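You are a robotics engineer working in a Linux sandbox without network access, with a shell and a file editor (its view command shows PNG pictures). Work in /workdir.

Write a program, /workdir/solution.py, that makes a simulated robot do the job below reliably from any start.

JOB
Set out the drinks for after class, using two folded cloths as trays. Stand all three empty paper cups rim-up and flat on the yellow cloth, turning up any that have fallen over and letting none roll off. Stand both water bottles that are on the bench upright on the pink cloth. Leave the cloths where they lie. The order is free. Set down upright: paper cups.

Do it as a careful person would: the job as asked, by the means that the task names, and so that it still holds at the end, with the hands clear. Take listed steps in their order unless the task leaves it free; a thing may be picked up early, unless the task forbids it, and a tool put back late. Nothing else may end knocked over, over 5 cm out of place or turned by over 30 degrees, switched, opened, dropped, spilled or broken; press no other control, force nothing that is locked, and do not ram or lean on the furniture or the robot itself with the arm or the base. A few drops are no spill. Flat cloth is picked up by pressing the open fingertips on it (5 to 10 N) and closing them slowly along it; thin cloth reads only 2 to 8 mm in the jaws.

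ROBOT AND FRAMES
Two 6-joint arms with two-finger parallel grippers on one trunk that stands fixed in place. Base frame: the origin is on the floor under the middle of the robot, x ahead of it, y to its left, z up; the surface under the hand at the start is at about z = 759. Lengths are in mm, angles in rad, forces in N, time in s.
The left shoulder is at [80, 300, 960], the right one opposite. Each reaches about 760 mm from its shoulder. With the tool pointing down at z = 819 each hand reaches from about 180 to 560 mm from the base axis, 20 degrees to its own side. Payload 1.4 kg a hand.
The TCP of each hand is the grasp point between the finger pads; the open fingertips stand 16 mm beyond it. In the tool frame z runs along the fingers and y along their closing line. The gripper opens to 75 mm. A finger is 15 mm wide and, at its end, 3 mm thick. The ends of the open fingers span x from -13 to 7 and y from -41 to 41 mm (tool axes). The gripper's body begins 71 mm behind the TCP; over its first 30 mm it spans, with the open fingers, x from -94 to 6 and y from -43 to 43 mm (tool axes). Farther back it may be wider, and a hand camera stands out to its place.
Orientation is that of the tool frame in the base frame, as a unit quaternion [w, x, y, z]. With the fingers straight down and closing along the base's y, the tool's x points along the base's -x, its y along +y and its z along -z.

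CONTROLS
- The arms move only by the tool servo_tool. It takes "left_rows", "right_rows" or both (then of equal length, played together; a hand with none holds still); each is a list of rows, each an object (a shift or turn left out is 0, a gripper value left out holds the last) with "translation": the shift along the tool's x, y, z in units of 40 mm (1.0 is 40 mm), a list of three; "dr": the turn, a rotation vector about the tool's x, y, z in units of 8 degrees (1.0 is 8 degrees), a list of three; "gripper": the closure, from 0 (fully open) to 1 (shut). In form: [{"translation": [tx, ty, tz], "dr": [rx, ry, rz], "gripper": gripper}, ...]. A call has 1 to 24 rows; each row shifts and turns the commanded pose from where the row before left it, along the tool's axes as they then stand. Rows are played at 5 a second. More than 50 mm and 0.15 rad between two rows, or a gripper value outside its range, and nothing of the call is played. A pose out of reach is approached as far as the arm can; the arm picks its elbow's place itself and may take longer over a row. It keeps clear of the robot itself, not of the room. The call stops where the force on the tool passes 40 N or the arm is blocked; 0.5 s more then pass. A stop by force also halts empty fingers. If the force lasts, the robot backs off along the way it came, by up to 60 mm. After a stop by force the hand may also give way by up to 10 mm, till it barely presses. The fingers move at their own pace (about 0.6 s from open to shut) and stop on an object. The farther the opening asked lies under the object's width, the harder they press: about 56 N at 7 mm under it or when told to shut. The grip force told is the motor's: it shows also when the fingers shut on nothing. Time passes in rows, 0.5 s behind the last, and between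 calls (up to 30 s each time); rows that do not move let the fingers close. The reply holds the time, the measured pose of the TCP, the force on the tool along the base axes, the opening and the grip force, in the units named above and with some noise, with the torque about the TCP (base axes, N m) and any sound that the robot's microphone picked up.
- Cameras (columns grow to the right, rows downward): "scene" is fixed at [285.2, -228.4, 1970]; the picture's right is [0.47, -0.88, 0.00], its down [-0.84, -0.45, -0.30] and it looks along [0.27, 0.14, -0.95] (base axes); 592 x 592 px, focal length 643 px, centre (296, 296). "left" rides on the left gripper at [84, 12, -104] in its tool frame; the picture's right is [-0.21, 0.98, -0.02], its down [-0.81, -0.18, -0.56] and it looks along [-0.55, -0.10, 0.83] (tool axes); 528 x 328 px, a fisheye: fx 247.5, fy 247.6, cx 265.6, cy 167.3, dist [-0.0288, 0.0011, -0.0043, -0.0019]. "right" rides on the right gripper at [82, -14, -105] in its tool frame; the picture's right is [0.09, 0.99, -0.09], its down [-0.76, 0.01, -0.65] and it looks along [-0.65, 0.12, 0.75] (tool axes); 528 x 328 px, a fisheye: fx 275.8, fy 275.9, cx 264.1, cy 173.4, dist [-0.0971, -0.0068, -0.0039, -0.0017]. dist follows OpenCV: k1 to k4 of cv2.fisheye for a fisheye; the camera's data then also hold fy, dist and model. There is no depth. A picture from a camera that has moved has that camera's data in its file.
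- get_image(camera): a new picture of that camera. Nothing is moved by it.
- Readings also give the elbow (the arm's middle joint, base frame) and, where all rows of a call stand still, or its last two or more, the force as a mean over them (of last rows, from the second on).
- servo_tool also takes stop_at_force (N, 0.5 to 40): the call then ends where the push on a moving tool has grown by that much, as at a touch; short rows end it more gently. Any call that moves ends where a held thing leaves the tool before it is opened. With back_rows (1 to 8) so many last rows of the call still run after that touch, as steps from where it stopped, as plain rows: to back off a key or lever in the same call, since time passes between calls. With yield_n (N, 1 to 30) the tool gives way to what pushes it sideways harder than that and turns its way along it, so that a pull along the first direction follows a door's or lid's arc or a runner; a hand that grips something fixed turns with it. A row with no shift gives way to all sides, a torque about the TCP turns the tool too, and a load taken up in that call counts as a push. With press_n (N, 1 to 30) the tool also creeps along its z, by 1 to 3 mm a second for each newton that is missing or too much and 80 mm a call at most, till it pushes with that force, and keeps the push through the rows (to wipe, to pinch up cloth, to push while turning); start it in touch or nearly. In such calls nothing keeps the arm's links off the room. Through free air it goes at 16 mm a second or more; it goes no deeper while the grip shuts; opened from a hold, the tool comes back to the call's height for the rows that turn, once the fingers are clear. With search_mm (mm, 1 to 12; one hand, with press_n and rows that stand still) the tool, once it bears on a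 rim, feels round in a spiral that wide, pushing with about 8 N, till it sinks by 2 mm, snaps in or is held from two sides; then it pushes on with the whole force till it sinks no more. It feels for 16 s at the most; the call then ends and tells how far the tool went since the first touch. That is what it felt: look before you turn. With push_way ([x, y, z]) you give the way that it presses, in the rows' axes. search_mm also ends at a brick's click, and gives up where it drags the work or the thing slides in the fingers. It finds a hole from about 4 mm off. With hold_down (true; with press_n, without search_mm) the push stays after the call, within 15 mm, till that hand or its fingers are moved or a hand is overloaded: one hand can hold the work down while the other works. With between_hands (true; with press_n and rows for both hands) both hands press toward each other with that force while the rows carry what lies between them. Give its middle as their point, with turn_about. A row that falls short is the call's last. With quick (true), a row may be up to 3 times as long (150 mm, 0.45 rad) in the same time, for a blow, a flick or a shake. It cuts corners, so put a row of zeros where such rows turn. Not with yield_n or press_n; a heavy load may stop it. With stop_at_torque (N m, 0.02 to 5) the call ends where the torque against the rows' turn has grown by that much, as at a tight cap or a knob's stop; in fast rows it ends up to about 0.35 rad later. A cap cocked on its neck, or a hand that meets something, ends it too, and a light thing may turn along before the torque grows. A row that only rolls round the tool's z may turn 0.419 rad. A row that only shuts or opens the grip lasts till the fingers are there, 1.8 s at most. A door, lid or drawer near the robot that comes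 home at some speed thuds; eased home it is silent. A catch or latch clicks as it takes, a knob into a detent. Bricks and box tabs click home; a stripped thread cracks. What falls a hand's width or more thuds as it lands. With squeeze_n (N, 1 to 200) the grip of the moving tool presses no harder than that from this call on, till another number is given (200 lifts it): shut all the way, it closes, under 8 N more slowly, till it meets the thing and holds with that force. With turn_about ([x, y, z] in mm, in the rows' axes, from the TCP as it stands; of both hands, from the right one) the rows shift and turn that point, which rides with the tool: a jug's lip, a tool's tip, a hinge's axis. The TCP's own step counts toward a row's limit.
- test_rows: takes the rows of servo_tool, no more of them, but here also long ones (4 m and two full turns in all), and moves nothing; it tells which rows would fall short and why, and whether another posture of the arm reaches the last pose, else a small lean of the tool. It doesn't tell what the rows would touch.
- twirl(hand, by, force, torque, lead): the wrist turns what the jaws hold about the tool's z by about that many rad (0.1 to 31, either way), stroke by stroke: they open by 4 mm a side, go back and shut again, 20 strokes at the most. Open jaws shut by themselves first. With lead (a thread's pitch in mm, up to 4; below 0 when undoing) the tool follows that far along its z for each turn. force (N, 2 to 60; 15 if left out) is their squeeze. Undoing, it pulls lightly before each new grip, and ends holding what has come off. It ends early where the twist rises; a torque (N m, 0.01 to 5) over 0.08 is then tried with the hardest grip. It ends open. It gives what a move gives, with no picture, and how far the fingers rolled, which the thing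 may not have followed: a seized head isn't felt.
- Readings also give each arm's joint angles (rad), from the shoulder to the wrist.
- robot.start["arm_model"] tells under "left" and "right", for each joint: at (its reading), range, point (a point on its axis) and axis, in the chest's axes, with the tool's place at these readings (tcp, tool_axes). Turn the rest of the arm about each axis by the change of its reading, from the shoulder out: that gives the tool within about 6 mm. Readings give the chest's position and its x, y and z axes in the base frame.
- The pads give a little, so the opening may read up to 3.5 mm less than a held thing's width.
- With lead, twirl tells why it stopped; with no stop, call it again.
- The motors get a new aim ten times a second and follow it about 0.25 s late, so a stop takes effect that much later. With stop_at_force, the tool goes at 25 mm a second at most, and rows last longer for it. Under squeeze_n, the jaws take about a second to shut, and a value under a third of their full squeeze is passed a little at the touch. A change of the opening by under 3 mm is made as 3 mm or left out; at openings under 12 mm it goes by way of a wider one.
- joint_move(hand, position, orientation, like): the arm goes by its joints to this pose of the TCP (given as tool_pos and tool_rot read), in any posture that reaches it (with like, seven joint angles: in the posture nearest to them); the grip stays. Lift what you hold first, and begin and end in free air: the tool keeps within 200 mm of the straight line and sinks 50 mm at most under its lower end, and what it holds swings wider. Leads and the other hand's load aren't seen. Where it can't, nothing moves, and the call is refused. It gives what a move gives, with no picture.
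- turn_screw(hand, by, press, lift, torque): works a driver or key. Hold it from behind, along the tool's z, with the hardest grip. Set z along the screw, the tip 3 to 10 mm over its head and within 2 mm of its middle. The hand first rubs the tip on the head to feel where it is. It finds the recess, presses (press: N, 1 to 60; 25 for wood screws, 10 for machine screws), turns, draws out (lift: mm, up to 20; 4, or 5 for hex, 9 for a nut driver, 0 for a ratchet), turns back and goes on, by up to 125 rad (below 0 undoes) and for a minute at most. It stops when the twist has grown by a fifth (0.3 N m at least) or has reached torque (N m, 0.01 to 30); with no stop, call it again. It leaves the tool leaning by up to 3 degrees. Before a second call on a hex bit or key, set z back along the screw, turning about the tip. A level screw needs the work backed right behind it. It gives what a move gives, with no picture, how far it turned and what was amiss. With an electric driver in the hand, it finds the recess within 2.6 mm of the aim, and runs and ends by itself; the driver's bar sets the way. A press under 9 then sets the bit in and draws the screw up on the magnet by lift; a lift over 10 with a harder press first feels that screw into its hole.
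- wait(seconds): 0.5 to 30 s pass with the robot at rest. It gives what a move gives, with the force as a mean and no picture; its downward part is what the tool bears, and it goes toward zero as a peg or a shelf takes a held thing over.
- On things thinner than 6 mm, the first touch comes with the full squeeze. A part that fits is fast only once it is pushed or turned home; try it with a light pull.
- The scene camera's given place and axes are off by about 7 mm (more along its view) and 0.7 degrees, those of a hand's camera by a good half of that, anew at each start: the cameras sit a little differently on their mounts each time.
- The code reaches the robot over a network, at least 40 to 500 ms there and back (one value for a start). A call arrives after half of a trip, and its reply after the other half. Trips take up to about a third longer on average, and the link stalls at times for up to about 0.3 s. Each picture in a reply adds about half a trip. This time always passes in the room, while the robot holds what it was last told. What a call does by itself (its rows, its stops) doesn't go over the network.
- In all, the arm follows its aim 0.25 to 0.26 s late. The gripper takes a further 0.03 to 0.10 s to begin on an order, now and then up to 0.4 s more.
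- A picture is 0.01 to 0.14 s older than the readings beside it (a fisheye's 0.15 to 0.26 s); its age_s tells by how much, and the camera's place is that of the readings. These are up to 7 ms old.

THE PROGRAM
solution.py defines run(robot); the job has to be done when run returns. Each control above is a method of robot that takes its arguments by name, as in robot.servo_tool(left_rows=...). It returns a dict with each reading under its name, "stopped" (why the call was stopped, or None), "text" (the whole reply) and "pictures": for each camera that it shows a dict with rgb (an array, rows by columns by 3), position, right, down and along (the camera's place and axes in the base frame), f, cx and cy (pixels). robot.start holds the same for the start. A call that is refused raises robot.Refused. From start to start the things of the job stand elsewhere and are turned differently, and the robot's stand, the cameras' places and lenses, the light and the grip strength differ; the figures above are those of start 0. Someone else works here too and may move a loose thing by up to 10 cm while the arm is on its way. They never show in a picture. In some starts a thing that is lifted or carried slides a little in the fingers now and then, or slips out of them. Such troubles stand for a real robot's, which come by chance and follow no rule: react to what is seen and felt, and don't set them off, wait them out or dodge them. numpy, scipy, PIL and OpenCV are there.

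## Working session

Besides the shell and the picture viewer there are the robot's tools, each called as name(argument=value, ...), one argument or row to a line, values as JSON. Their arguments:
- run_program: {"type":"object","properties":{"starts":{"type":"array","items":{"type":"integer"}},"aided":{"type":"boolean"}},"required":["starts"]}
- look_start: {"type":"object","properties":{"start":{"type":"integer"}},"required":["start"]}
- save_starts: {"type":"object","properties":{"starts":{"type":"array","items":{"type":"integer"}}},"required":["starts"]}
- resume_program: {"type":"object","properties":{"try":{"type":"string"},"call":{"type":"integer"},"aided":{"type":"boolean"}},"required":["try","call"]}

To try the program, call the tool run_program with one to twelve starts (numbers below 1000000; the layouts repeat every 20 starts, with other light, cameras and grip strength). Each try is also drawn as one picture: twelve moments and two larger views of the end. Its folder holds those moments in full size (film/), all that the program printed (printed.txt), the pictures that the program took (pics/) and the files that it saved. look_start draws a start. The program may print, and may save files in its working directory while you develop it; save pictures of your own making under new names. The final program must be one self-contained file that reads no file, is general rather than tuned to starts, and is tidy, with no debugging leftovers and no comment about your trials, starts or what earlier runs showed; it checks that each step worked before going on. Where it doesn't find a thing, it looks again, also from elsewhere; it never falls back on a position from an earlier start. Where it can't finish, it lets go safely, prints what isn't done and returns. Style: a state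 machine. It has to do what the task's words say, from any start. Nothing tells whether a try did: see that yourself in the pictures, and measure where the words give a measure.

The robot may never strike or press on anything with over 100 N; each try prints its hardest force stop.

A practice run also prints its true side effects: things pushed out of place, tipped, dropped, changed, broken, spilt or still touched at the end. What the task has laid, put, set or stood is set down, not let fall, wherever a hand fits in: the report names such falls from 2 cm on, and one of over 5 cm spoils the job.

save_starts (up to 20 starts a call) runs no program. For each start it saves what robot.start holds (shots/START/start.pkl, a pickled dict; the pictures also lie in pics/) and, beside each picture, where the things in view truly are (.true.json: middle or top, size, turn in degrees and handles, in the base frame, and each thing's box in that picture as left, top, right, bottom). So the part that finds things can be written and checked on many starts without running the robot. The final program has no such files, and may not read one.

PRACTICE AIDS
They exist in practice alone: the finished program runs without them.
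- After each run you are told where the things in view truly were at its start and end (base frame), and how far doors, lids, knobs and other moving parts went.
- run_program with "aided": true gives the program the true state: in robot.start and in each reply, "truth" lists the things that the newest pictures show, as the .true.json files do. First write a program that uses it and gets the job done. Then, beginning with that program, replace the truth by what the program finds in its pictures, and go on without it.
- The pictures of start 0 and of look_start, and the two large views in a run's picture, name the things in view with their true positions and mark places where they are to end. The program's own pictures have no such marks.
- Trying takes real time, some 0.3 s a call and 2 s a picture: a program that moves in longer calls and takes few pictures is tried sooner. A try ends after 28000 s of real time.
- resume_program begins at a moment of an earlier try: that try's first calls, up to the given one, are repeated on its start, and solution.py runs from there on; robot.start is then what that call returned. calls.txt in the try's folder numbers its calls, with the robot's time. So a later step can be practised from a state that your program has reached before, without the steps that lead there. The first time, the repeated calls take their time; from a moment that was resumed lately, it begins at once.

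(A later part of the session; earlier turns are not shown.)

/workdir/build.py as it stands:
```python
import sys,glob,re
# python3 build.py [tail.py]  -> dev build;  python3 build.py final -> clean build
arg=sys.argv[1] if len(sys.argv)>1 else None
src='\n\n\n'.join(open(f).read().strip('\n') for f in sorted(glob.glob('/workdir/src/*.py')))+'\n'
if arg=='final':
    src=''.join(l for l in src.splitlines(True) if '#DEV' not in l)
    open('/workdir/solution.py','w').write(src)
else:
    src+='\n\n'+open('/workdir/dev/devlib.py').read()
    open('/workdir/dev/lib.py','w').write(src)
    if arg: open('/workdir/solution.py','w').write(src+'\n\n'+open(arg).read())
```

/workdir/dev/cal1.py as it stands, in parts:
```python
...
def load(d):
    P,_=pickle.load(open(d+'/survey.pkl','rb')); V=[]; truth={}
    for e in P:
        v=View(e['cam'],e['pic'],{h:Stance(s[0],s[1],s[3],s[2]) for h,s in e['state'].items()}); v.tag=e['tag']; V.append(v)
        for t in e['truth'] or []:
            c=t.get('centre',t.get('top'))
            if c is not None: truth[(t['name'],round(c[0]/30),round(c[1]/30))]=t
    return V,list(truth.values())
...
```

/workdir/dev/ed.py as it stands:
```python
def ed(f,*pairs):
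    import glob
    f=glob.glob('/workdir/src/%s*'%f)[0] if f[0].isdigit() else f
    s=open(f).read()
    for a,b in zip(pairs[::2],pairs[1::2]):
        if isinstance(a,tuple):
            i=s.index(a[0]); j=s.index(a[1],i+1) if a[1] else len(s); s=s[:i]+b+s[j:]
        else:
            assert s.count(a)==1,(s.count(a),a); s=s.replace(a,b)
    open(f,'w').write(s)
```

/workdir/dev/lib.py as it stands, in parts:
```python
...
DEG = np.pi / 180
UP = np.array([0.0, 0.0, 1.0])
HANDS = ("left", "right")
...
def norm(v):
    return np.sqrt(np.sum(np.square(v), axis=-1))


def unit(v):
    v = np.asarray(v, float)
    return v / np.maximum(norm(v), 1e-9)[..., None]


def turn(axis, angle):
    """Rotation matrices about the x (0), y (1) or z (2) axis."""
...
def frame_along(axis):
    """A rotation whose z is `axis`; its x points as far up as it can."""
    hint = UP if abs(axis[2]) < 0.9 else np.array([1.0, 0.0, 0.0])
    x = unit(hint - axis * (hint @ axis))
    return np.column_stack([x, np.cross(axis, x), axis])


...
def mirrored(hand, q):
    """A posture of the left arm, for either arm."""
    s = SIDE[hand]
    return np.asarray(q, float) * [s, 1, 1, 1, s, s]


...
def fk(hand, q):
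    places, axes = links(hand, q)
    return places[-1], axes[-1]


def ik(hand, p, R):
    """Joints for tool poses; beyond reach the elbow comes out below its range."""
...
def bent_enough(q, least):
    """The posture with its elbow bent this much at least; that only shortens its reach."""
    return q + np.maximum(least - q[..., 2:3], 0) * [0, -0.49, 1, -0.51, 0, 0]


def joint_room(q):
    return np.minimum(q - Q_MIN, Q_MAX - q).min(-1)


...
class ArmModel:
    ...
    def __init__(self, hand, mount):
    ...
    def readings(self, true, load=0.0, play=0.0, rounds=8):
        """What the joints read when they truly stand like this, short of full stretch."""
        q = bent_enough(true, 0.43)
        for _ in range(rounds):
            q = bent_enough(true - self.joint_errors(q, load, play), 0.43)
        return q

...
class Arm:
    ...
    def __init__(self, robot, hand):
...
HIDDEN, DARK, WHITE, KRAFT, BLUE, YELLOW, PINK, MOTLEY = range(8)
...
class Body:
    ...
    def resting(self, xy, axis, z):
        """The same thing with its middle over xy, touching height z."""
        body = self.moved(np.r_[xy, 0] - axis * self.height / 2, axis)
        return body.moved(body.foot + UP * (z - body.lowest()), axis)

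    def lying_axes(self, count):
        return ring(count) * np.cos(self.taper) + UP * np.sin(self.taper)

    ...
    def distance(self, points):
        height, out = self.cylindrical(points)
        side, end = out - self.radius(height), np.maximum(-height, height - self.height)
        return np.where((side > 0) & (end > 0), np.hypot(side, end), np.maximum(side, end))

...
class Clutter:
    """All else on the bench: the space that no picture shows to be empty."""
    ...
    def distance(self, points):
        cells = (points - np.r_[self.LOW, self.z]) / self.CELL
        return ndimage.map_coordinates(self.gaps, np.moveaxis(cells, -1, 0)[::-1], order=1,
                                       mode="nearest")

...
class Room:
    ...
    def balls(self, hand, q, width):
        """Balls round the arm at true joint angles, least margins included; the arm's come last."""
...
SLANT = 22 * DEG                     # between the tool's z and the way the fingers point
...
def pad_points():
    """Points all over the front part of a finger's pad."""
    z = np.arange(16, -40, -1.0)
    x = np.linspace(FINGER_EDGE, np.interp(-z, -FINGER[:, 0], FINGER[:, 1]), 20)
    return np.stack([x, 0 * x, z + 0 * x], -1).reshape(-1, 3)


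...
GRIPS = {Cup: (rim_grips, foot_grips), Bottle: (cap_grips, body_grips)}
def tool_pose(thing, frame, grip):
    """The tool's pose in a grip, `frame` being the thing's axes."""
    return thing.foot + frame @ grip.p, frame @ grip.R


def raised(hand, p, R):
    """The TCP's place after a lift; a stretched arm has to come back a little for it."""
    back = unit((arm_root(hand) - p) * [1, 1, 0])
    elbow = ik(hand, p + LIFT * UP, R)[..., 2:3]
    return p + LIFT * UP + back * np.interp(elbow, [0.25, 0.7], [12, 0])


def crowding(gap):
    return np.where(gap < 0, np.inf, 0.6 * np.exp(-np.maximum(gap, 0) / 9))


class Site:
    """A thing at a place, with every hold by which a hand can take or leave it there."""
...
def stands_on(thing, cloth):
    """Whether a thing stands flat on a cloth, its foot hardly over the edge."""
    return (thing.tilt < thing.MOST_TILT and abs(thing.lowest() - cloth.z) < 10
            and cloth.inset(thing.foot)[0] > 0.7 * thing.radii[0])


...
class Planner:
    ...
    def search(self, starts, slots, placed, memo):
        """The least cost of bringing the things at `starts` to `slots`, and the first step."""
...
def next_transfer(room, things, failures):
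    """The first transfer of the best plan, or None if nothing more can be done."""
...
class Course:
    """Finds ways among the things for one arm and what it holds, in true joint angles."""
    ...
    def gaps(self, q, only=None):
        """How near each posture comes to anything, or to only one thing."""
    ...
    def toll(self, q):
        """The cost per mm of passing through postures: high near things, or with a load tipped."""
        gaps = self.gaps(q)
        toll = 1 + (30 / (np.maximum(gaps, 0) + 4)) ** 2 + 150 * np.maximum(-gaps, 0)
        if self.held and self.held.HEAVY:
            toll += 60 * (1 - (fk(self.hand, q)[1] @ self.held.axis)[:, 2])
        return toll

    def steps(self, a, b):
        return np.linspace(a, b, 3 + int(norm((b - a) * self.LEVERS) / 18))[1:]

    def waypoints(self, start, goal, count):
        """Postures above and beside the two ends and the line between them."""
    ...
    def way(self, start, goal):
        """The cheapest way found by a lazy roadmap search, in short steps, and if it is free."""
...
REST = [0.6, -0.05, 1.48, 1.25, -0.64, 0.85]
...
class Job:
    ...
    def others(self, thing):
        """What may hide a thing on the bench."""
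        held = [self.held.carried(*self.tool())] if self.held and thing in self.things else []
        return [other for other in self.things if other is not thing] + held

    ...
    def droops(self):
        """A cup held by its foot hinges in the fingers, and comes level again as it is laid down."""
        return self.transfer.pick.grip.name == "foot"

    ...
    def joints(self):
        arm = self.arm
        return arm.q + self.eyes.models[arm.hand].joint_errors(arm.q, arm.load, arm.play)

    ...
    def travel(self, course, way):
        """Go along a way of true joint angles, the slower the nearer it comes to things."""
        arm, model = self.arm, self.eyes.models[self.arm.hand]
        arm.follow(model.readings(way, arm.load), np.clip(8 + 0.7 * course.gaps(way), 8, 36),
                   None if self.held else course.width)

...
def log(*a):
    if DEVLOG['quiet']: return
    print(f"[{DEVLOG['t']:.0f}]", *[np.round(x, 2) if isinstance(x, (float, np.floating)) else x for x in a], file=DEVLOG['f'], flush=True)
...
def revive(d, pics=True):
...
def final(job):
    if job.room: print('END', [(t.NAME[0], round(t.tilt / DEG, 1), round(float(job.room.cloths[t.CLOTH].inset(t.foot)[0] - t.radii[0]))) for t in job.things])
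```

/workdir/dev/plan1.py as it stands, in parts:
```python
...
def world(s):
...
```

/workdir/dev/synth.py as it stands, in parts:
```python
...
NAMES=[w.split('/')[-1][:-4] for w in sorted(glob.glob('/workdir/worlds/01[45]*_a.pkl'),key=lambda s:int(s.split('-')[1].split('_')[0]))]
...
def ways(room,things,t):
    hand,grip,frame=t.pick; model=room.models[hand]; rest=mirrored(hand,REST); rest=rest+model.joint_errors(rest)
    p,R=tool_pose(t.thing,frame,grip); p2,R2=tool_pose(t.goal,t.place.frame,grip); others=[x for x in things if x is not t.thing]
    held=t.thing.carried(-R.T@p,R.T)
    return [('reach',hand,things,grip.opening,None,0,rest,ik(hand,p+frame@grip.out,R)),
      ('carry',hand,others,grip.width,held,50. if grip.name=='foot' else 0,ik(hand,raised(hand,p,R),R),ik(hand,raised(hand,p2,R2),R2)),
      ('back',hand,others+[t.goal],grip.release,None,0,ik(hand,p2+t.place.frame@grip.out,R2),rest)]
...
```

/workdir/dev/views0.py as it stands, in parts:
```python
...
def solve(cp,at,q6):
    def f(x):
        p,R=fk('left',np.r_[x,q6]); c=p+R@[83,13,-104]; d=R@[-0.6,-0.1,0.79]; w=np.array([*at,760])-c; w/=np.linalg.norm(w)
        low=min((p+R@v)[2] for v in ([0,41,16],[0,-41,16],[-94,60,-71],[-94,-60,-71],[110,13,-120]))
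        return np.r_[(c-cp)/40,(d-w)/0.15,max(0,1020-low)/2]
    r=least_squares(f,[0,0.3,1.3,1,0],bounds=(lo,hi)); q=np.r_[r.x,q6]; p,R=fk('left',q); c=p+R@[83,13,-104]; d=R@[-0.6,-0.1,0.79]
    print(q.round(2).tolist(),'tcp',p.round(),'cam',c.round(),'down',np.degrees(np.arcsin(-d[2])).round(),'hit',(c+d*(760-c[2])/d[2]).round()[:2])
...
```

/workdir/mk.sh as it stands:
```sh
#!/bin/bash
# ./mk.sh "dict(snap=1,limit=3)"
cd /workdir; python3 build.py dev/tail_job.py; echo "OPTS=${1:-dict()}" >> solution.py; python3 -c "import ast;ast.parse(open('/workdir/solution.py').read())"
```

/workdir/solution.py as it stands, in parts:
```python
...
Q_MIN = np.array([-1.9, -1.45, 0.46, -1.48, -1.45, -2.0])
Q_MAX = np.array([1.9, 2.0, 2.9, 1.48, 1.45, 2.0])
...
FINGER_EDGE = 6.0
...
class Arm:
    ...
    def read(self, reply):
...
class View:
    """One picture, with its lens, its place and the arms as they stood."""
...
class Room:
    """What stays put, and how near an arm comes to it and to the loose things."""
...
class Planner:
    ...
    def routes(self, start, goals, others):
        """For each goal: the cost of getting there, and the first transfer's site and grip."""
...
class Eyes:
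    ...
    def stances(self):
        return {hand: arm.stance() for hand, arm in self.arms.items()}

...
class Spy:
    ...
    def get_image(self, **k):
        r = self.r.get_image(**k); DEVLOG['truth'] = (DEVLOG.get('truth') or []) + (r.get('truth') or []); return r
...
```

```bash
cd /workdir/dev && cat > /tmp/w311.py <<'EOF'
import sys; sys.path.insert(0,'/workdir/dev')
from synth import *
J=revive('/workdir/runs/018_start311'); S=[e for e in J['pics'] if e[1]=='stock']; e=S[2]
room=copy.copy(J['room']); room.clutter=Clutter(e[5],J['bench'],room.cloths.values(),e[4]); things=e[4]
pickle.dump((room,things),open('/workdir/worlds/x-311.pkl','wb'))
for f in range(0,6):
    t=next_transfer(room,things,f); kind,hand,th,w,held,droop,a,b=ways(room,things,t)[1]
    C=Course(room,hand,th,w,held,droop); way,free=C.way(a,b); print(f,t.thing.NAME,a,b,free,C.gaps(way).min())
    if not free: pickle.dump([ways(room,things,t)[1]],open('/tmp/ways/311.pkl','wb'))
J=revive('/workdir/runs/018_start310'); S=[e for e in J['pics'] if e[1]=='stock']; e=S[-1]
room=copy.copy(J['room']); pickle.dump((room,e[4]),open('/workdir/worlds/x-310.pkl','wb')); print([(t.middle,t.axis) for t in e[4]])
EOF
OMP_NUM_THREADS=1 python3 /tmp/w311.py
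```

```text
0 bottle [-0.27  0.7   1.19  0.19  0.01 -0.  ] [-0.31  0.06  2.02  0.06 -0.41  0.25] True 23.015707599606664
1 bottle [-0.27  0.93  0.62  0.8   0.01 -0.  ] [-0.35  0.2   1.7   0.51 -0.3   0.32] True 23.015707599606557
2 bottle [-0.27  0.7   1.19  0.19  0.01 -0.  ] [-0.31  0.06  2.02  0.06 -0.41  0.25] True 23.015707599606664
3 bottle [-0.27  0.7   1.19  0.19  0.01 -0.  ] [-0.31  0.06  2.02  0.06 -0.41  0.25] True 23.015707599606664
4 cup [-0.46  1.    0.92  0.34 -0.25  0.36] [ 0.63  0.53  1.6   1.02 -0.91  1.75] False -22.70097321382868
5 bottle [-0.27  0.7   1.19  0.19  0.01 -0.  ] [-0.31  0.06  2.02  0.06 -0.41  0.25] True 23.015707599606664
[(array([465.32, -58.5 , 839.81]), array([ 0.01, -0.02,  1.  ])), (array([473.96,  50.  , 837.38]), array([0.01, 0.02, 1.  ])), (array([381.54,   2.41, 836.68]), array([-0.03,  0.  ,  1.  ])), (array([706.89, 168.7 , 803.17]), array([ 0.43, -0.9 , -0.01])), (array([457.01, 206.92, 885.04]), array([ 0.04, -0.04,  1.  ]))]
```

```bash
cd /workdir/dev && cat > /tmp/w311b.py <<'EOF'
import sys; sys.path.insert(0,'/workdir/dev')
from synth import *
room,things=world('x-311'); kind,hand,th,w,held,droop,a,b=pickle.load(open('/tmp/ways/311.pkl','rb'))[0]
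C=Course(room,hand,th,w,held,droop)
for q in (a,b):
    p,R=fk(hand,q); qs=ik(hand,p+np.arange(0,300,25)[:,None]*UP,R); print(p,C.gaps(qs).round(),joint_room(qs).round(2))
for count in (110,300):
    n=C.waypoints(a,b,count); t=C.toll(n); n=n[t<15]
    fa=[C.gaps(C.steps(a,x)).min()>0 for x in n]; fb=[C.gaps(C.steps(b,x)).min()>0 for x in n]; print(count,len(n),sum(fa),sum(fb),np.percentile(fk(hand,n)[0][:,2],[10,50,90,100]))
    A=n[fa];B=n[fb]; print(sum(C.gaps(C.steps(x,y)).min()>0 for x in A for y in B))
EOF
OMP_NUM_THREADS=1 python3 /tmp/w311b.py; cat /tmp/sy0.txt /tmp/sy1.txt | wc -l; grep -h "STUCK\|Error" /tmp/sy?.txt | sed 's/s .*STUCK//'
```

```text
[631.91  -8.64 886.48] [33. 41. 44. 47. 49. 52. 55. 56. 56. 58. 63. 64.] [ 0.46  0.38  0.28  0.11 -0.22 -0.22 -0.22 -0.22 -0.22 -0.22 -0.22 -0.22]
[442.29 450.9  896.85] [15. 22. 24. 28. 34. 51. 73. 85. 71. 48. 54. 60.] [ 0.25  0.25  0.25  0.18  0.08 -0.02 -0.14 -0.27 -0.45 -0.65 -0.68 -0.71]
110 94 32 32 [ 932.04 1079.64 1171.36 1266.  ]
451
300 262 82 95 [ 924.64 1070.18 1164.48 1246.39]
3927
48
```

```bash
cd /workdir && python3 - <<'EOF'
import sys; sys.path.insert(0,'/workdir/dev')
from ed import ed
ed('75',
'''    def __init__(self, room, hand, things, width, held, droop):
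        self.room, self.hand, self.things = room, hand, things
        self.width, self.held, self.droop = width, held, droop
''','''    def __init__(self, room, hand, things, width, held, droop, seed=0):
        self.room, self.hand, self.things = room, hand, things
        self.width, self.held, self.droop = width, held, droop
        self.chance = np.random.RandomState(seed)
''',
('        """The cost per mm of passing','    def steps'),
'''        """The cost per mm of passing through postures: near things, or with a load high or tipped."""
        gaps = self.gaps(q)
        toll = 1 + (30 / (np.maximum(gaps, 0) + 4)) ** 2 + 150 * np.maximum(-gaps, 0)
        if self.held:
            p, R = fk(self.hand, q)
            toll += np.maximum((p + R @ self.held.foot)[:, 2] - self.room.z - 80, 0) / 100
            toll += 60 * self.held.HEAVY * (1 - (R @ self.held.axis)[:, 2])
        return toll

''',
('    def waypoints','        p, R = fk(self.hand, start + share'),
'''    def waypoints(self, start, goal, count, nearest):
        """Postures above and beside the two ends and the line between them."""
        share = np.clip(self.chance.uniform(-0.5, 1.5, (count, 1)), 0, 1)
''',
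'far = chance.uniform(20, 400','far = self.chance.uniform(nearest, 400',
'unit(chance.normal','unit(self.chance.normal',
'''        for count in (110, 300):
            nodes = np.vstack([start, goal, self.waypoints(start, goal, count)])''',
'''        for count, nearest in ((110, 20), (70, 230), (300, 20)):
            nodes = np.vstack([start, goal, self.waypoints(start, goal, count, nearest)])''')
ed('80','''                      50.0 if self.held and self.droops() else 0.0)''','''                      50.0 if self.held and self.droops() else 0.0, self.failures)''',
'''        if goal is not self.transfer.goal: log('NOTE other place', goal.middle, goal.axis)  #DEV
''','''        if goal is not self.transfer.goal: log('NOTE other place', goal.middle, goal.axis)  #DEV
        self.failures += goal is not self.transfer.goal
''')
EOF
python3 build.py; cd dev; export OMP_NUM_THREADS=1 OPENBLAS_NUM_THREADS=1; cat > /tmp/w311b.py <<'EOF'
import sys; sys.path.insert(0,'/workdir/dev')
from synth import *
room,things=world('x-311'); kind,hand,th,w,held,droop,a,b=pickle.load(open('/tmp/ways/311.pkl','rb'))[0]
for s in range(8):
    C=Course(room,hand,th,w,held,droop,s); way,free=C.way(a,b); print(free,C.gaps(way).min().round(),end='; ')
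EOF
python3 /tmp/w311b.py; timeout 500 python3 way2.py 'range(0,60)';  cat /tmp/sy0.txt /tmp/sy1.txt | wc -l; grep -h "STUCK\|Error" /tmp/sy?.txt | sed 's/s .*STUCK//'
```

```text
True 15.0; True 15.0; True 15.0; True 15.0; True -1.0; True 8.0; True 15.0; True 15.0; (31, 7) carry True [ 4. 18.] -1.0 2.5s
empty 636 fail 0 time 0.02 0.4 len 640.0 gap [11.7 15.6 23.8] high [0. 0. 0.]
carry 318 fail 0 time 0.23 2.5 len 645.0 gap [ 7.2 13.8 23. ] high [ 79. 163. 385.]
53
```

```bash
cd /workdir && python3 - <<'EOF'
import sys; sys.path.insert(0,'/workdir/dev')
from ed import ed
ed('75',('    def way(self',None),
'''    def search(self, nodes):
        """The cost and the short steps of a way from the first posture to the second, by the others.

        A leg's cost is only guessed until a promising route takes it."""
        tolls = self.toll(nodes)
        useful = (tolls < 15) | (np.arange(len(nodes)) < 2)
        nodes, tolls = nodes[useful], np.minimum(tolls[useful], 30)
        lengths = norm((nodes[:, None] - nodes) * self.LEVERS)
        costs = 1.3 * lengths + 30 + 12 * (tolls[:, None] + tolls - 2)
        tried, best = set(), (np.inf, None)
        for _ in range(3 * len(nodes)):
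            bound, before = dijkstra(costs, indices=1, return_predecessors=True)
            if best[0] < 1.15 * bound[0]:
                break
            route = [0]
            while route[-1] != 1:
                route.append(before[route[-1]])
            legs = list(zip(route, route[1:]))
            for i, j in set(legs) - tried:
                toll = self.toll(self.steps(nodes[i], nodes[j])[:-1]).mean()
                costs[i, j] = costs[j, i] = max(30 + lengths[i, j] * toll, costs[i, j])
                tried |= {(i, j), (j, i)}
            best = min(best, (sum(costs[leg] for leg in legs), legs))
        return best[0], np.vstack([self.steps(nodes[i], nodes[j]) for i, j in best[1]])

    def way(self, start, goal):
        """The cheapest way found, and whether it is free."""
        ends, found = self.gaps(np.array([start, goal])).min(), []
        for count, nearest in ((110, 20), (70, 230), (300, 20)):
            between = self.waypoints(start, goal, count, nearest)
            found.append(self.search(np.vstack([start, goal, between])))
            _, way = min(found, key=lambda entry: entry[0])
            gap = self.gaps(way).min()
            log('   way', len(way), _, ends, gap)  #DEV
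            if gap > min(ends, 6) - 1.5:
                break
        return way, gap > min(ends, 0) - 1.5
''')
EOF
python3 build.py; cd dev; export OMP_NUM_THREADS=1 OPENBLAS_NUM_THREADS=1; python3 /tmp/w311b.py; echo; tail -22 /tmp/sy0.txt | cut -c1-190
```

```text
True 15.0; True 15.0; True 15.0; True 15.0; True 15.0; True 13.0; True 15.0; True 15.0; 
14 7.9 11s b:l.cap>G b:r.cap>S b:l.cap>G c:r.rim>G c:r.rim>G c:l.rim>G
16 9.5 42s c:r.rim>G cL:l.rim>G b:l.cap>G b:r.cap>G cL:r.foot0.5>L cL:r.rim>G
18 17.2 49s b:l.cap>G cL:l.foot2.4>L cL:l.rim>G c:r.rim>G b:r.cap>G cL:r.foot0.5>L cL:l.rim>G
20 7.6 11s b:l.cap>G c:l.rim>G b:r.cap>S b:l.cap>G c:r.rim>G cL:r.rim>G
22 9.4 9s cL:l.rim>G cL:r.rim>S c:l.rim>G c:l.rim>G b:r.cap>G b:l.cap>G
24 8.0 9s b:l.cap>G b:l.cap>G c:l.rim>G c:r.rim>G c:l.rim>G
26 6.9 7s c:l.rim>G cL:l.rim>G b:l.cap>G b:r.cap>G c:r.rim>G
28 10.2 23s cL:r.foot0.5>L b:r.cap>S b:l.cap>G cL:l.rim>G c:r.rim>G b:l.cap>G c:l.rim>G
30 7.2 7s cL:l.rim>G b:l.cap>G b:r.cap>G c:r.rim>G c:r.rim>G
32 10.5 41s b:l.cap>G b:l.cap>G cL:l.rim>G cL:l.foot0.5>L cL:r.rim>G c:r.rim>G
34 8.8 11s b:l.cap>G b:r.cap>S b:l.cap>G c:r.rim>G c:l.rim>G c:l.rim>G
36 10.1 39s b:l.cap>G c:l.rim>G b:l.cap>G cL:r.foot0.5>L cL:r.rim>G c:r.rim>G
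38 19.9 41s cL:r.foot4.0>L cL:l.rim>G b:l.cap>G c:r.rim>G cL:r.foot0.5>L cL:l.rim>G b:r.cap>G
40 10.8 49s b:l.cap>G cL:l.rim>G b:r.cap>S b:l.cap>G c:r.rim>G cL:r.foot0.5>L cL:r.rim>G
42 6.2 8s c:l.rim>G b:r.cap>G cL:l.rim>G b:l.cap>G cL:l.rim>G
44 20.5 50s b:l.cap>G b:l.cap>G cL:r.foot0.5>L cL:l.rim>G c:l.rim>G cL:l.foot4.0>L cL:r.rim>G
46 9.5 36s c:l.rim>G cL:l.rim>G b:l.cap>G b:r.cap>G cL:r.foot0.5>L cL:l.rim>G
48 8.4 10s cL:l.rim>G b:r.cap>S b:l.cap>G b:l.cap>G c:r.rim>G cL:r.rim>G
50 7.9 7s b:l.cap>G c:l.rim>G c:l.rim>G b:r.cap>G c:r.rim>G
52 8.9 28s c:l.rim>G b:l.cap>G cL:r.foot0.5>L cL:r.rim>G c:r.rim>G b:l.cap>G
54 12.1 38s b:l.cap>G b:l.cap>G cL:l.foot0.5>L cL:r.rim>G c:r.rim>G cL:r.rim>G
56 6.9 8s b:r.cap>G c:r.rim>G cL:r.rim>G cL:l.rim>G b:l.cap>G
```

```bash
cd /workdir/dev; pkill -f synth.py; export OMP_NUM_THREADS=1 OPENBLAS_NUM_THREADS=1; (python3 synth.py 'range(58,200,2)' >> /tmp/sy0.txt 2>&1 &) ; python3 synth.py 'range(47,200,2)' >> /tmp/sy1.txt 2>&1; cat /tmp/sy0.txt /tmp/sy1.txt | wc -l; grep -h "STUCK\|Error" /tmp/sy?.txt | sed 's/s .*STUCK//'
```

```text
Still running in the background as job /tmp/bash_jobs.1000/2a9588e0fb37 (pid 3715).
```

```bash
cat /tmp/sy0.txt /tmp/sy1.txt | wc -l; grep -h "STUCK\|Error" /tmp/sy?.txt | sed 's/s .*STUCK//'; for k in foot0.5 foot1.2 foot2.4 foot4.0; do echo $k $(cat /tmp/sy?.txt | grep -c $k); done; cat /tmp/sy?.txt | awk '{print NF-3}' | sort -n | uniq -c | tr '\n' ';'
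```

```text
204
60 38.7 62 [('cup', ([800., 101., 800.]), ([-0.34, -0.93,  0.14]))]
64 37.0 53 [('cup', ([840., 158., 808.]), ([0.34, 0.93, 0.13]))]
108 38.1 56 [('bottle', ([770., 111., 866.]), ([0., 0., 1.]))]
132 36.7 52 [('cup', ([842., 181., 795.]), ([-0.34, -0.93,  0.11]))]
138 38.6 39 [('cup', ([ 740., -249.,  802.]), ([ 0.76, -0.64,  0.11]))]
150 38.8 32 [('bottle', ([772., 150., 878.]), ([0., 0., 1.]))]
174 39.1 54 [('cup', ([762.,  20., 813.]), ([0., 0., 1.]))]
188 40.2 45 [('cup', ([798.,   8., 817.]), ([0., 0., 1.]))]
147 38.8 51 [('bottle', ([745.,  15., 868.]), ([0., 0., 1.]))]
foot0.5 70
foot1.2 6
foot2.4 4
foot4.0 5
     58 5;    100 6;     35 7;      2 8;      4 13;      4 14;      1 15;
```

```bash
cd /workdir; cat > dev/why1.py <<'EOF'
from plan1 import *
for s in sys.argv[1:]:
    room,things=world(s); t=[x for x in things if not stands_on(x,room.cloths[x.CLOTH])][0]; print(s,t.middle,t.axis)
    for fam in GRIPS[type(t)]:
        G=fam(t); frames=frame_along(t.axis)@turn(2,np.arange(0,360,5)*DEG); best=[]
        for hand in HANDS:
            for gi,g in enumerate(G):
                if t.tilt>g.tilt: continue
                p,R=tool_pose(t,frames,g); q=ik(hand,np.stack([p,p+frames@g.out,raised(hand,p,R)],1),R[:,None])
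                short=norm(fk(hand,bent_enough(q,.46))[0]-np.stack([p,p+frames@g.out,raised(hand,p,R)],1)).max(1)
                sl=joint_room(room.models[hand].readings(q,rounds=2)).min(1); other=joint_room(bent_enough(q,.8)).min(1)
                c,r=room.balls(hand,q,g.opening); cl=(room.distance(hand,c)-r).min((1,2)); be=(c[...,2]-room.z+2-r).min((1,2)); own=(t.distance(c[:,:2])-r)[...,r>16].min((1,2))
                v=np.minimum(np.min([np.where(short>.1,-short,200*sl),200*other,cl,be,own],0),50); k=v.argmax()
                best.append((round(v[k]),hand,g.name,gi,'short %d slack %.2f other %.2f clutter %d bench %d own %d'%(short[k],sl[k],other[k],cl[k],be[k],own[k])))
        for b in sorted(best)[::-1][:2]: print('   ',*b)
EOF
cd dev; python3 why1.py s-60 s-64 s-132 s-138 s-174 s-188 s-108 s-147 x-310; python3 - <<'EOF'
import sys; sys.path.insert(0,'/workdir/dev')
from lib import *
pad=pad_points()
for lean in (-66,-58,-50,-30,0,30,42,50,58,66):
    R = turn(2, np.pi / 2) @ turn(1, np.pi + lean * DEG - SLANT)
    along, high = (pad @ R.T)[:, 1:].T
    for depth in range(25, 4, -1):
        inside = along[high < high.min() + depth]
        if np.ptp(inside) < 38: break
    print(lean,depth,np.ptp(inside).round(),np.degrees(np.arccos(-R[2,2])).round())
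EOF
```

```text
s-60 [799.61 100.9  799.6 ] [-0.34 -0.93  0.14]
    -21 left rim 0 short 21 slack -0.03 other 0.34 clutter 43 bench 45 own 29
    -24 left rim 9 short 23 slack -0.03 other 0.34 clutter 25 bench -18 own 30
    -3 left foot 50 short 1 slack 0.07 other 0.34 clutter -3 bench -1 own 42
    -5 left foot 58 short 4 slack -0.03 other 0.34 clutter -5 bench 3 own 38
s-64 [840.02 158.4  808.21] [0.34 0.93 0.13]
    -89 left rim 9 short 89 slack -0.03 other 0.34 clutter 29 bench 53 own 77
    -95 left rim 0 short 94 slack -0.03 other 0.34 clutter -7 bench -9 own 80
    -2 left foot 68 short 2 slack 0.02 other 0.34 clutter 16 bench -1 own 46
    -3 left foot 56 short 0 slack 0.07 other 0.34 clutter 3 bench -3 own 45
s-132 [842.43 181.08 794.74] [-0.34 -0.93  0.11]
    -34 left rim 9 short 34 slack -0.03 other 0.34 clutter -2 bench -17 own 44
    -34 left rim 0 short 33 slack -0.03 other 0.34 clutter 28 bench 34 own 43
    -15 left foot 69 short 14 slack -0.03 other 0.34 clutter -13 bench -12 own 43
    -16 left foot 58 short 15 slack -0.03 other 0.34 clutter -16 bench -7 own 53
s-138 [ 740.19 -248.84  801.62] [ 0.76 -0.64  0.11]
    -130 right rim 0 short 130 slack -0.03 other -0.03 clutter -59 bench 55 own 41
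    -159 right rim 9 short 159 slack -0.03 other 0.01 clutter -59 bench -14 own 44
    -1 right foot 60 short 1 slack -0.01 other 0.34 clutter 15 bench -1 own 49
    -5 right foot 36 short 0 slack 0.19 other 0.34 clutter -5 bench 28 own 43
s-174 [762.   20.1 813.5] [0. 0. 1.]
    0 left rim 9 short 0 slack -0.03 other 0.34 clutter 48 bench 47 own 18
    -1 left rim 0 short 0 slack -0.03 other 0.34 clutter 36 bench 45 own 18
    -76 left foot 69 short 72 slack -0.36 other -0.38 clutter 37 bench -29 own 66
    -78 left foot 51 short 74 slack -0.37 other -0.39 clutter 37 bench -29 own 63
s-188 [797.71   8.18 817.49] [0. 0. 1.]
    -39 left rim 9 short 39 slack -0.03 other 0.34 clutter 64 bench 49 own 46
    -39 left rim 0 short 39 slack -0.03 other 0.34 clutter 62 bench 46 own 46
    -82 left foot 58 short 79 slack -0.03 other 0.34 clutter -2 bench -81 own 85
    -82 left foot 40 short 77 slack -0.03 other 0.34 clutter -2 bench -82 own 81
s-108 [770.15 110.64 866.43] [0. 0. 1.]
    -2 left cap 6 short 2 slack -0.03 other 0.34 clutter 88 bench 132 own 33
    -36 left cap 5 short 36 slack -0.03 other 0.34 clutter 97 bench 152 own 57
    16 left body 2 short 0 slack 0.40 other 0.42 clutter 36 bench 15 own 20
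    0 left body 1 short 0 slack -0.03 other 0.34 clutter 68 bench 52 own 0
s-147 [744.95  15.34 867.81] [0. 0. 1.]
    -6 left cap 6 short 6 slack -0.03 other 0.34 clutter 80 bench 130 own 36
    -18 right cap 6 short 18 slack -0.03 other 0.34 clutter 79 bench 124 own 47
    16 left body 2 short 0 slack 0.30 other 0.34 clutter 68 bench 15 own 20
    12 right body 2 short 0 slack 0.25 other 0.34 clutter 30 bench 12 own 20
x-310 [706.89 168.7  803.17] [ 0.43 -0.9  -0.01]
    -2 left body 7 short 0 slack 0.18 other 0.34 clutter 40 bench -2 own 5
    -4 left body 6 short 0 slack -0.01 other 0.34 clutter 44 bench -3 own 15
-66 5 55.0 88.0
-58 6 35.0 80.0
-50 11 37.0 72.0
-30 23 38.0 52.0
0 25 28.0 22.0
30 22 37.0 8.0
42 15 37.0 20.0
50 11 37.0 28.0
58 7 33.0 36.0
66 5 84.0 44.0
```

```bash
cd /workdir && pkill -f synth.py; python3 - <<'EOF'
import sys; sys.path.insert(0,'/workdir/dev')
from ed import ed
ed('70','(-15, 0, 15, 30, 45, 60, 72)','(-15, 0, 15, 30, 45, 60, 72, 82, 92)',
'''    """A thing at a place, with every hold by which a hand can take or leave it there."""

    def __init__(self, thing, grips, room, vacant=True):''',
'''    """A thing at a place, with every hold by which a hand can take or leave it there.

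    At a high cost, a hold may cut into the hand's margins by `stint` mm.
    """

    def __init__(self, thing, grips, room, vacant=True, stint=0.0):''',
('                gaps = np.minimum(room.distance(hand','                         + crowding(10 * own'),
'''                gaps = (np.minimum(room.distance(hand, centres), centres[..., 2] - room.z + 2)
                        - radii).min((1, 2))
                cut = np.clip(-gaps, 0, stint)
                own = (thing.distance(centres[:, :2]) - radii)[..., radii > 16]
                costs = (grip.cost + crowding(gaps + cut) + 3 * (cut > 0) + cut
''',
'Site(thing, grips, room, vacant=False)\n                            for','Site(thing, grips, room, False, self.STINT * thorough)\n                            for',
'Site(thing, grips, self.room, vacant=False)','Site(thing, grips, self.room, False, self.STINT)',
'    LEFT_OUT = 30.0\n','    LEFT_OUT, STINT = 30.0, 4.0\n')
ed('75','    def search(self, nodes):','''    def sidestep(self, start):
        """The freest of a few short ways, taken by chance."""
        ways = [self.steps(start, q)[:3] for q in self.waypoints(start, start, 8, 100)]
        return min(ways, key=lambda way: self.toll(way).mean())

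    def search(self, nodes):''')
ed('80','''        return self.retire if self.room else self.survey
''','''        if not self.room:
            return self.survey
        course = self.course(self.arm.width)
        self.travel(course, course.sidestep(self.joints()))
        return self.retire
''',
'''        final(self)  #DEV
''','''        for hand, arm in self.arms.items():
            if norm(arm.q - mirrored(hand, REST)) > 0.3:
                print(f"NOT done: the {hand} hand isn't back at rest.")
        final(self)  #DEV
''')
EOF
python3 build.py; cd dev; export OMP_NUM_THREADS=1 OPENBLAS_NUM_THREADS=1; cat > /tmp/odd.py <<'EOF'
import sys; sys.path.insert(0,'/workdir/dev')
from synth import *
for k,n in enumerate((1,10,17,12,3,19)):
    room,things=world(NAMES[n]); things=sorted(things,key=lambda t:(t.NAME,t.middle[1])); Y,P=room.cloths[YELLOW],room.cloths[PINK]
    if k<3: things[2+k]=things[2+k].resting(things[2+k].middle[:2],-UP,room.z)
    if k==3: things[2]=things[2].resting(Y.middle,things[2].lying_axes(12)[1],Y.z)
    if k==4: things[2]=things[2].resting(P.middle,UP,P.z); things[0]=things[0].resting(Y.middle,UP,Y.z)
    if k==5: things[2]=things[2].resting(Y.middle,UP,Y.z); things[0]=things[0].resting(P.middle,things[0].lying_axes(12)[2],P.z)
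    pickle.dump((room,things),open('/workdir/worlds/o-%d.pkl'%k,'wb'))
EOF
python3 /tmp/odd.py; (python3 plan1.py o-0 o-1 o-2 o-3 o-4 o-5 > /tmp/o.txt 2>&1 &); python3 plan1.py s-60 s-64 s-138 s-108 s-147 s-150 x-310 015-18_a 015-9_a; sleep 30; cat /tmp/o.txt
```

```text
s-60 30.1 5.1s 5.1s STUCK [(array([800., 101., 800.]), array([-0.34, -0.93,  0.14]))]
s-64 19.3 5.2s 5.9s cL:l.foot4.0>(545,90L)[0.54,1.12] cL:r.rim>goal
s-138 20.1 4.2s 9.6s cL:r.foot4.0>(560,0L) cL:r.foot0.5>(485,-210L) cL:l.rim>goal
s-108 3.2 0.3s 0.3s b:l.cap>goal49
s-147 3.2 0.3s 0.3s b:l.cap>goal50
s-150 3.3 0.3s 0.3s b:l.cap>goal48
x-310 12.3 1.9s 3.9s bL:l.body>(560,239L)[0.44,0.77] bL:l.body>goal50
015-18_a 16.6 12.5s 53.6s b:l.cap>goal51 cL:l.foot2.4>(425,150L) cL:l.rim>goal c:r.rim>goal b:r.cap>goal48 cL:r.foot0.5>(500,-165L) cL:l.rim>goal
015-9_a 13.3 15.4s 41.7s cL:l.rim>goal c:l.rim>goal b:r.cap>goal49 cL:r.foot2.4>(515,-30L) cL:l.rim>goal b:l.cap>goal50
o-0 9.0 13.5s 27.8s cL:l.rim>goal cL:r.foot0.5>(485,-270L) cL:l.rim>goal b:r.cap>goal50 c:l.rim>goal b:l.cap>goal49
o-1 10.0 14.0s 36.9s b:l.cap>goal48 cL:r.rim>goal cL:r.foot0.5>(470,-240L) cL:r.rim>goal cL:l.rim>goal b:r.cap>goal47
o-2 8.8 14.3s 50.7s b:l.cap>goal51 b:l.cap>goal49 c:l.rim>goal cL:l.rim>goal cL:l.foot0.5>(530,120L) cL:r.rim>goal
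```

```bash
cd /workdir && cat /tmp/o.txt | tail -3; python3 - <<'EOF'
import sys; sys.path.insert(0,'/workdir/dev')
from ed import ed
ed('80','''        self.room = Room(self.eyes.models, bench.z, cloths)
''','''        room = Room(self.eyes.models, bench.z, cloths)
''','self.room.ground, self.things, kind not in','room.ground, self.things, kind not in',
'''        self.room.clutter = Clutter(views, bench, cloths.values(), self.things)
''','''        room.clutter = Clutter(views, bench, cloths.values(), self.things)
        self.room = room
''')
ed('50','# near the soft edge, a bottle topples',"# it needs the cloth's firm middle")
EOF
python3 build.py final; awk 'length>100{print FILENAME":"FNR": "$0}' solution.py; python3 -m pyflakes solution.py 2>&1 | head; python3 - <<'EOF'
import re,collections
s=open('/workdir/solution.py').read()
c=collections.Counter(re.findall(r'[A-Za-z_]\w*',re.sub(r'""".*?"""|#[^\n]*','',s,flags=re.S)))
print([n for n in set(re.findall(r'(?:def |class |self\.)(\w+)',s))|set(re.findall(r'\b[A-Z_]{3,}\b',s)) if c[n]==1])
EOF
wc solution.py
```

```text
o-1 10.0 14.0s 36.9s b:l.cap>goal48 cL:r.rim>goal cL:r.foot0.5>(470,-240L) cL:r.rim>goal cL:l.rim>goal b:r.cap>goal47
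o-2 8.8 14.3s 50.7s b:l.cap>goal51 b:l.cap>goal49 c:l.rim>goal cL:l.rim>goal cL:l.foot0.5>(530,120L) cL:r.rim>goal
o-3 9.6 13.0s 43.4s b:l.cap>goal49 cL:l.rim>goal c:l.rim>goal cL:l.foot0.5>(470,-180L) b:r.cap>(545,-15) b:l.cap>goal49 cL:r.rim>goal
solution.py:382:         aims = np.clip(bent_enough(aims, 0.39), Q_MIN - [0, 0, 0.1, 0.045, 0.05, 0.05], Q_MAX + 0.045)
solution.py:449:         """Bring the TCP nearer to its place at `goal`. The big joints turn back only if they must."""
solution.py:784:         self.agreed = cv2.morphologyEx((shared > 0.45 * own + 1e-6).astype(np.uint8), cv2.MORPH_CLOSE,
solution.py:790:         return ndimage.map_coordinates(ndimage.binary_fill_holes(self.agreed), np.moveaxis(cells, -1, 0)[::-1], order=0) > 0
solution.py:980:                 x = x - np.linalg.solve(J.T * weight @ J + np.eye(len(x)), J.T @ (weight * miss) + x)
solution.py:1018:                 + [(self.height, 0.8 * self.size[2], 1, inside), (0, 0.7 * self.size[1], -1, inside)])
solution.py:1275:     # As the left arm meets them: the corners of the stand, the shoulders, the mast and the other arm.
solution.py:1293:                    for x in np.linspace(FINGER_EDGE - thick / 3, edge + thick / 3, 2 + int(-edge / 19))]
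solution.py:1418:                 spins = np.flatnonzero((joint_room(q[g]).min(1) > -0.1) & (q[g, ..., 2].min(1) > 0.3)
solution.py:1476:     """Sets of places on the cloth for the things that are to join the fixed ones, the best first."""
solution.py:1605:                 for goal, (cost, site, key) in zip(goals, goals and self.routes(start, goals, others)):
solution.py:1677:         """The cost per mm of passing through postures: near things, or with a load high or tipped."""
solution.py:1708:         """The cost and the short steps of a way from the first posture to the second, by the others.
solution.py:1775:         return [View(camera, self.robot.get_image(camera=camera)["pictures"][camera], self.stances())
solution.py:2090:         """Follow the things in plain sight that have rolled a little. Note a doubt for any other change."""
solution.py:2135:         """A cup held by its foot hinges in the fingers, and comes level again as it is laid down."""
python3.13: No module named pyflakes
['INTER_NEAREST', 'RANSAC', 'MORPH_OPEN', 'TM_CCORR', 'force', 'MORPH_CLOSE', 'TM_CCOEFF_NORMED']
  2196  12873 105416 solution.py
```

```bash
cd /workdir && python3 - <<'EOF'
import sys; sys.path.insert(0,'/workdir/dev')
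from ed import ed
ed('20','''        aims = np.clip(bent_enough(aims, 0.39), Q_MIN - [0, 0, 0.1, 0.045, 0.05, 0.05], Q_MAX + 0.045)
''','''        aims = np.clip(bent_enough(aims, 0.39), *self.AIM_RANGE)
''','''0.22, 0.4]) * DEG
''','''0.22, 0.4]) * DEG
    AIM_RANGE = Q_MIN - [0, 0, 0.1, 0.045, 0.05, 0.05], Q_MAX + 0.045
''','"""Bring the TCP nearer to its place at `goal`. The big joints turn back only if they must."""','"""Bring the TCP nearer to its place at `goal`. Big joints turn back only if they must."""',
'''reply[self.hand + "_force"])
''','''reply[self.hand + "_force"])  #DEV
''')
ed('40',('        self.agreed = cv2.morphologyEx','    def proven'),'''        agreed = (shared > 0.45 * own + 1e-6).astype(np.uint8)
        self.agreed = ndimage.binary_fill_holes(
            cv2.morphologyEx(agreed, cv2.MORPH_CLOSE, np.ones((25, 25), np.uint8)))

''',('        cells = (points[..., :2] - self.CORNER) / self.CELL\n','\n\ndef vertex'),'''        return sample(self.agreed, (points[..., :2] - self.CORNER) / self.CELL, 0) > 0


def sample(grid, cells, order=1):
    """The values of a grid at places given in cells, x first."""
    return ndimage.map_coordinates(grid, np.moveaxis(cells, -1, 0)[::-1], order=order,
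                                   mode="nearest")
''')
ed('50','''                x = x - np.linalg.solve(J.T * weight @ J + np.eye(len(x)), J.T @ (weight * miss) + x)
''','''                x = x - np.linalg.solve(J.T * weight @ J + np.eye(len(x)),
                                        J.T @ (weight * miss) + x)
''','''1, inside), (0, 0.7 * self.size[1], -1, inside)])''','''1, inside),
                   (0, 0.7 * self.size[1], -1, inside)])''')
ed('60',('        cells = np.moveaxis((own - self.corner)','\n    def followed'),'''        return sample(self.inset_map, (own - self.corner) / self.CELL)
''',('        cells = (points - np.r_[self.LOW, self.z])','\n    def bare_around'),'''        return sample(self.gaps, (points - np.r_[self.LOW, self.z]) / self.CELL)
''',('        cells = (points[..., :2] - self.LOW) / (self.CELL / 4)','\n\nclass Room'),'''        return sample(self.bare, (points[..., :2] - self.LOW) / (self.CELL / 4))
''','    # As the left arm meets them: the corners of the stand, the shoulders, the mast and the other arm.',
'    # Corners of the stand, the shoulders, the trunk and the other arm, as the left arm meets them.',
'''                   for x in np.linspace(FINGER_EDGE - thick / 3, edge + thick / 3, 2 + int(-edge / 19))]''',
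'''                   for x in np.linspace(FINGER_EDGE - thick / 3, edge + thick / 3,
                                        2 + int(-edge / 19))]''')
ed('70','''                spins = np.flatnonzero((joint_room(q[g]).min(1) > -0.1) & (q[g, ..., 2].min(1) > 0.3)
                                       & (thing.tilt <= grip.tilt))''','''                spins = np.flatnonzero((joint_room(q[g]).min(1) > -0.1)
                                       & (q[g, ..., 2].min(1) > 0.3) & (thing.tilt <= grip.tilt))''',
'"""Sets of places on the cloth for the things that are to join the fixed ones, the best first."""','"""Sets of places on the cloth for the things that join the fixed ones, the best first."""',
'''                for goal, (cost, site, key) in zip(goals, goals and self.routes(start, goals, others)):
''','''                routes = self.routes(start, goals, others) if goals else []
                for goal, (cost, site, key) in zip(goals, routes):
''')
ed('75','"""The cost per mm of passing through postures: near things, or with a load high or tipped."""','"""The cost per mm at each posture: more near things, or with a load high or tipped."""',
'''"""The cost and the short steps of a way from the first posture to the second, by the others.

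        A leg's cost is only guessed until a promising route takes it."""''','''"""The cost and the steps of a way from the first posture to the second, by the others.

        A leg's cost is only guessed until a promising route takes it.
        """''')
ed('80','''        return [View(camera, self.robot.get_image(camera=camera)["pictures"][camera], self.stances())
                for camera in cameras]''','''        return [View(name, self.robot.get_image(camera=name)["pictures"][name], self.stances())
                for name in cameras]''',
'"""Follow the things in plain sight that have rolled a little. Note a doubt for any other change."""','"""Follow things that have rolled a little, and note a doubt for any other change."""',
'"""A cup held by its foot hinges in the fingers, and comes level again as it is laid down."""','"""A cup held by its foot hinges in the fingers, and levels again as it is laid down."""')
EOF
python3 build.py final; awk 'length>100{print FILENAME":"FNR": "$0}' solution.py; python3 build.py; sleep 60; tail -2 /tmp/o.txt; cd dev; OMP_NUM_THREADS=1 python3 plan1.py 014-2_a; cd ..; ./mk.sh "dict(snap=0,limit=18,stock=1)"
```

```text
o-4 150.5 9.1s 9.1s STUCK [(array([432.,  -5., 887.]), array([0., 0., 1.])), (array([645.,  81., 876.]), array([-0., -0.,  1.])), (array([443., 350., 836.]), array([0., 0., 1.])), (array([ 658., -146.,  825.]), array([-0.01, -0.  ,  1.  ])), (array([710.,  16., 809.]), array([ 0.72, -0.68,  0.14]))]
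o-5 9.9 15.4s 30.5s c:r.rim>goal bL:l.body>goal49 b:l.cap>goal49 cL:l.rim>goal c:r.rim>goal
014-2_a 10.8 12.7s 52.9s b:r.cap>goal49 cL:r.foot0.5>(350,180L) cL:l.rim>goal c:l.rim>goal b:l.cap>goal50 cL:l.foot0.5>(380,180L) cL:l.rim>goal
```

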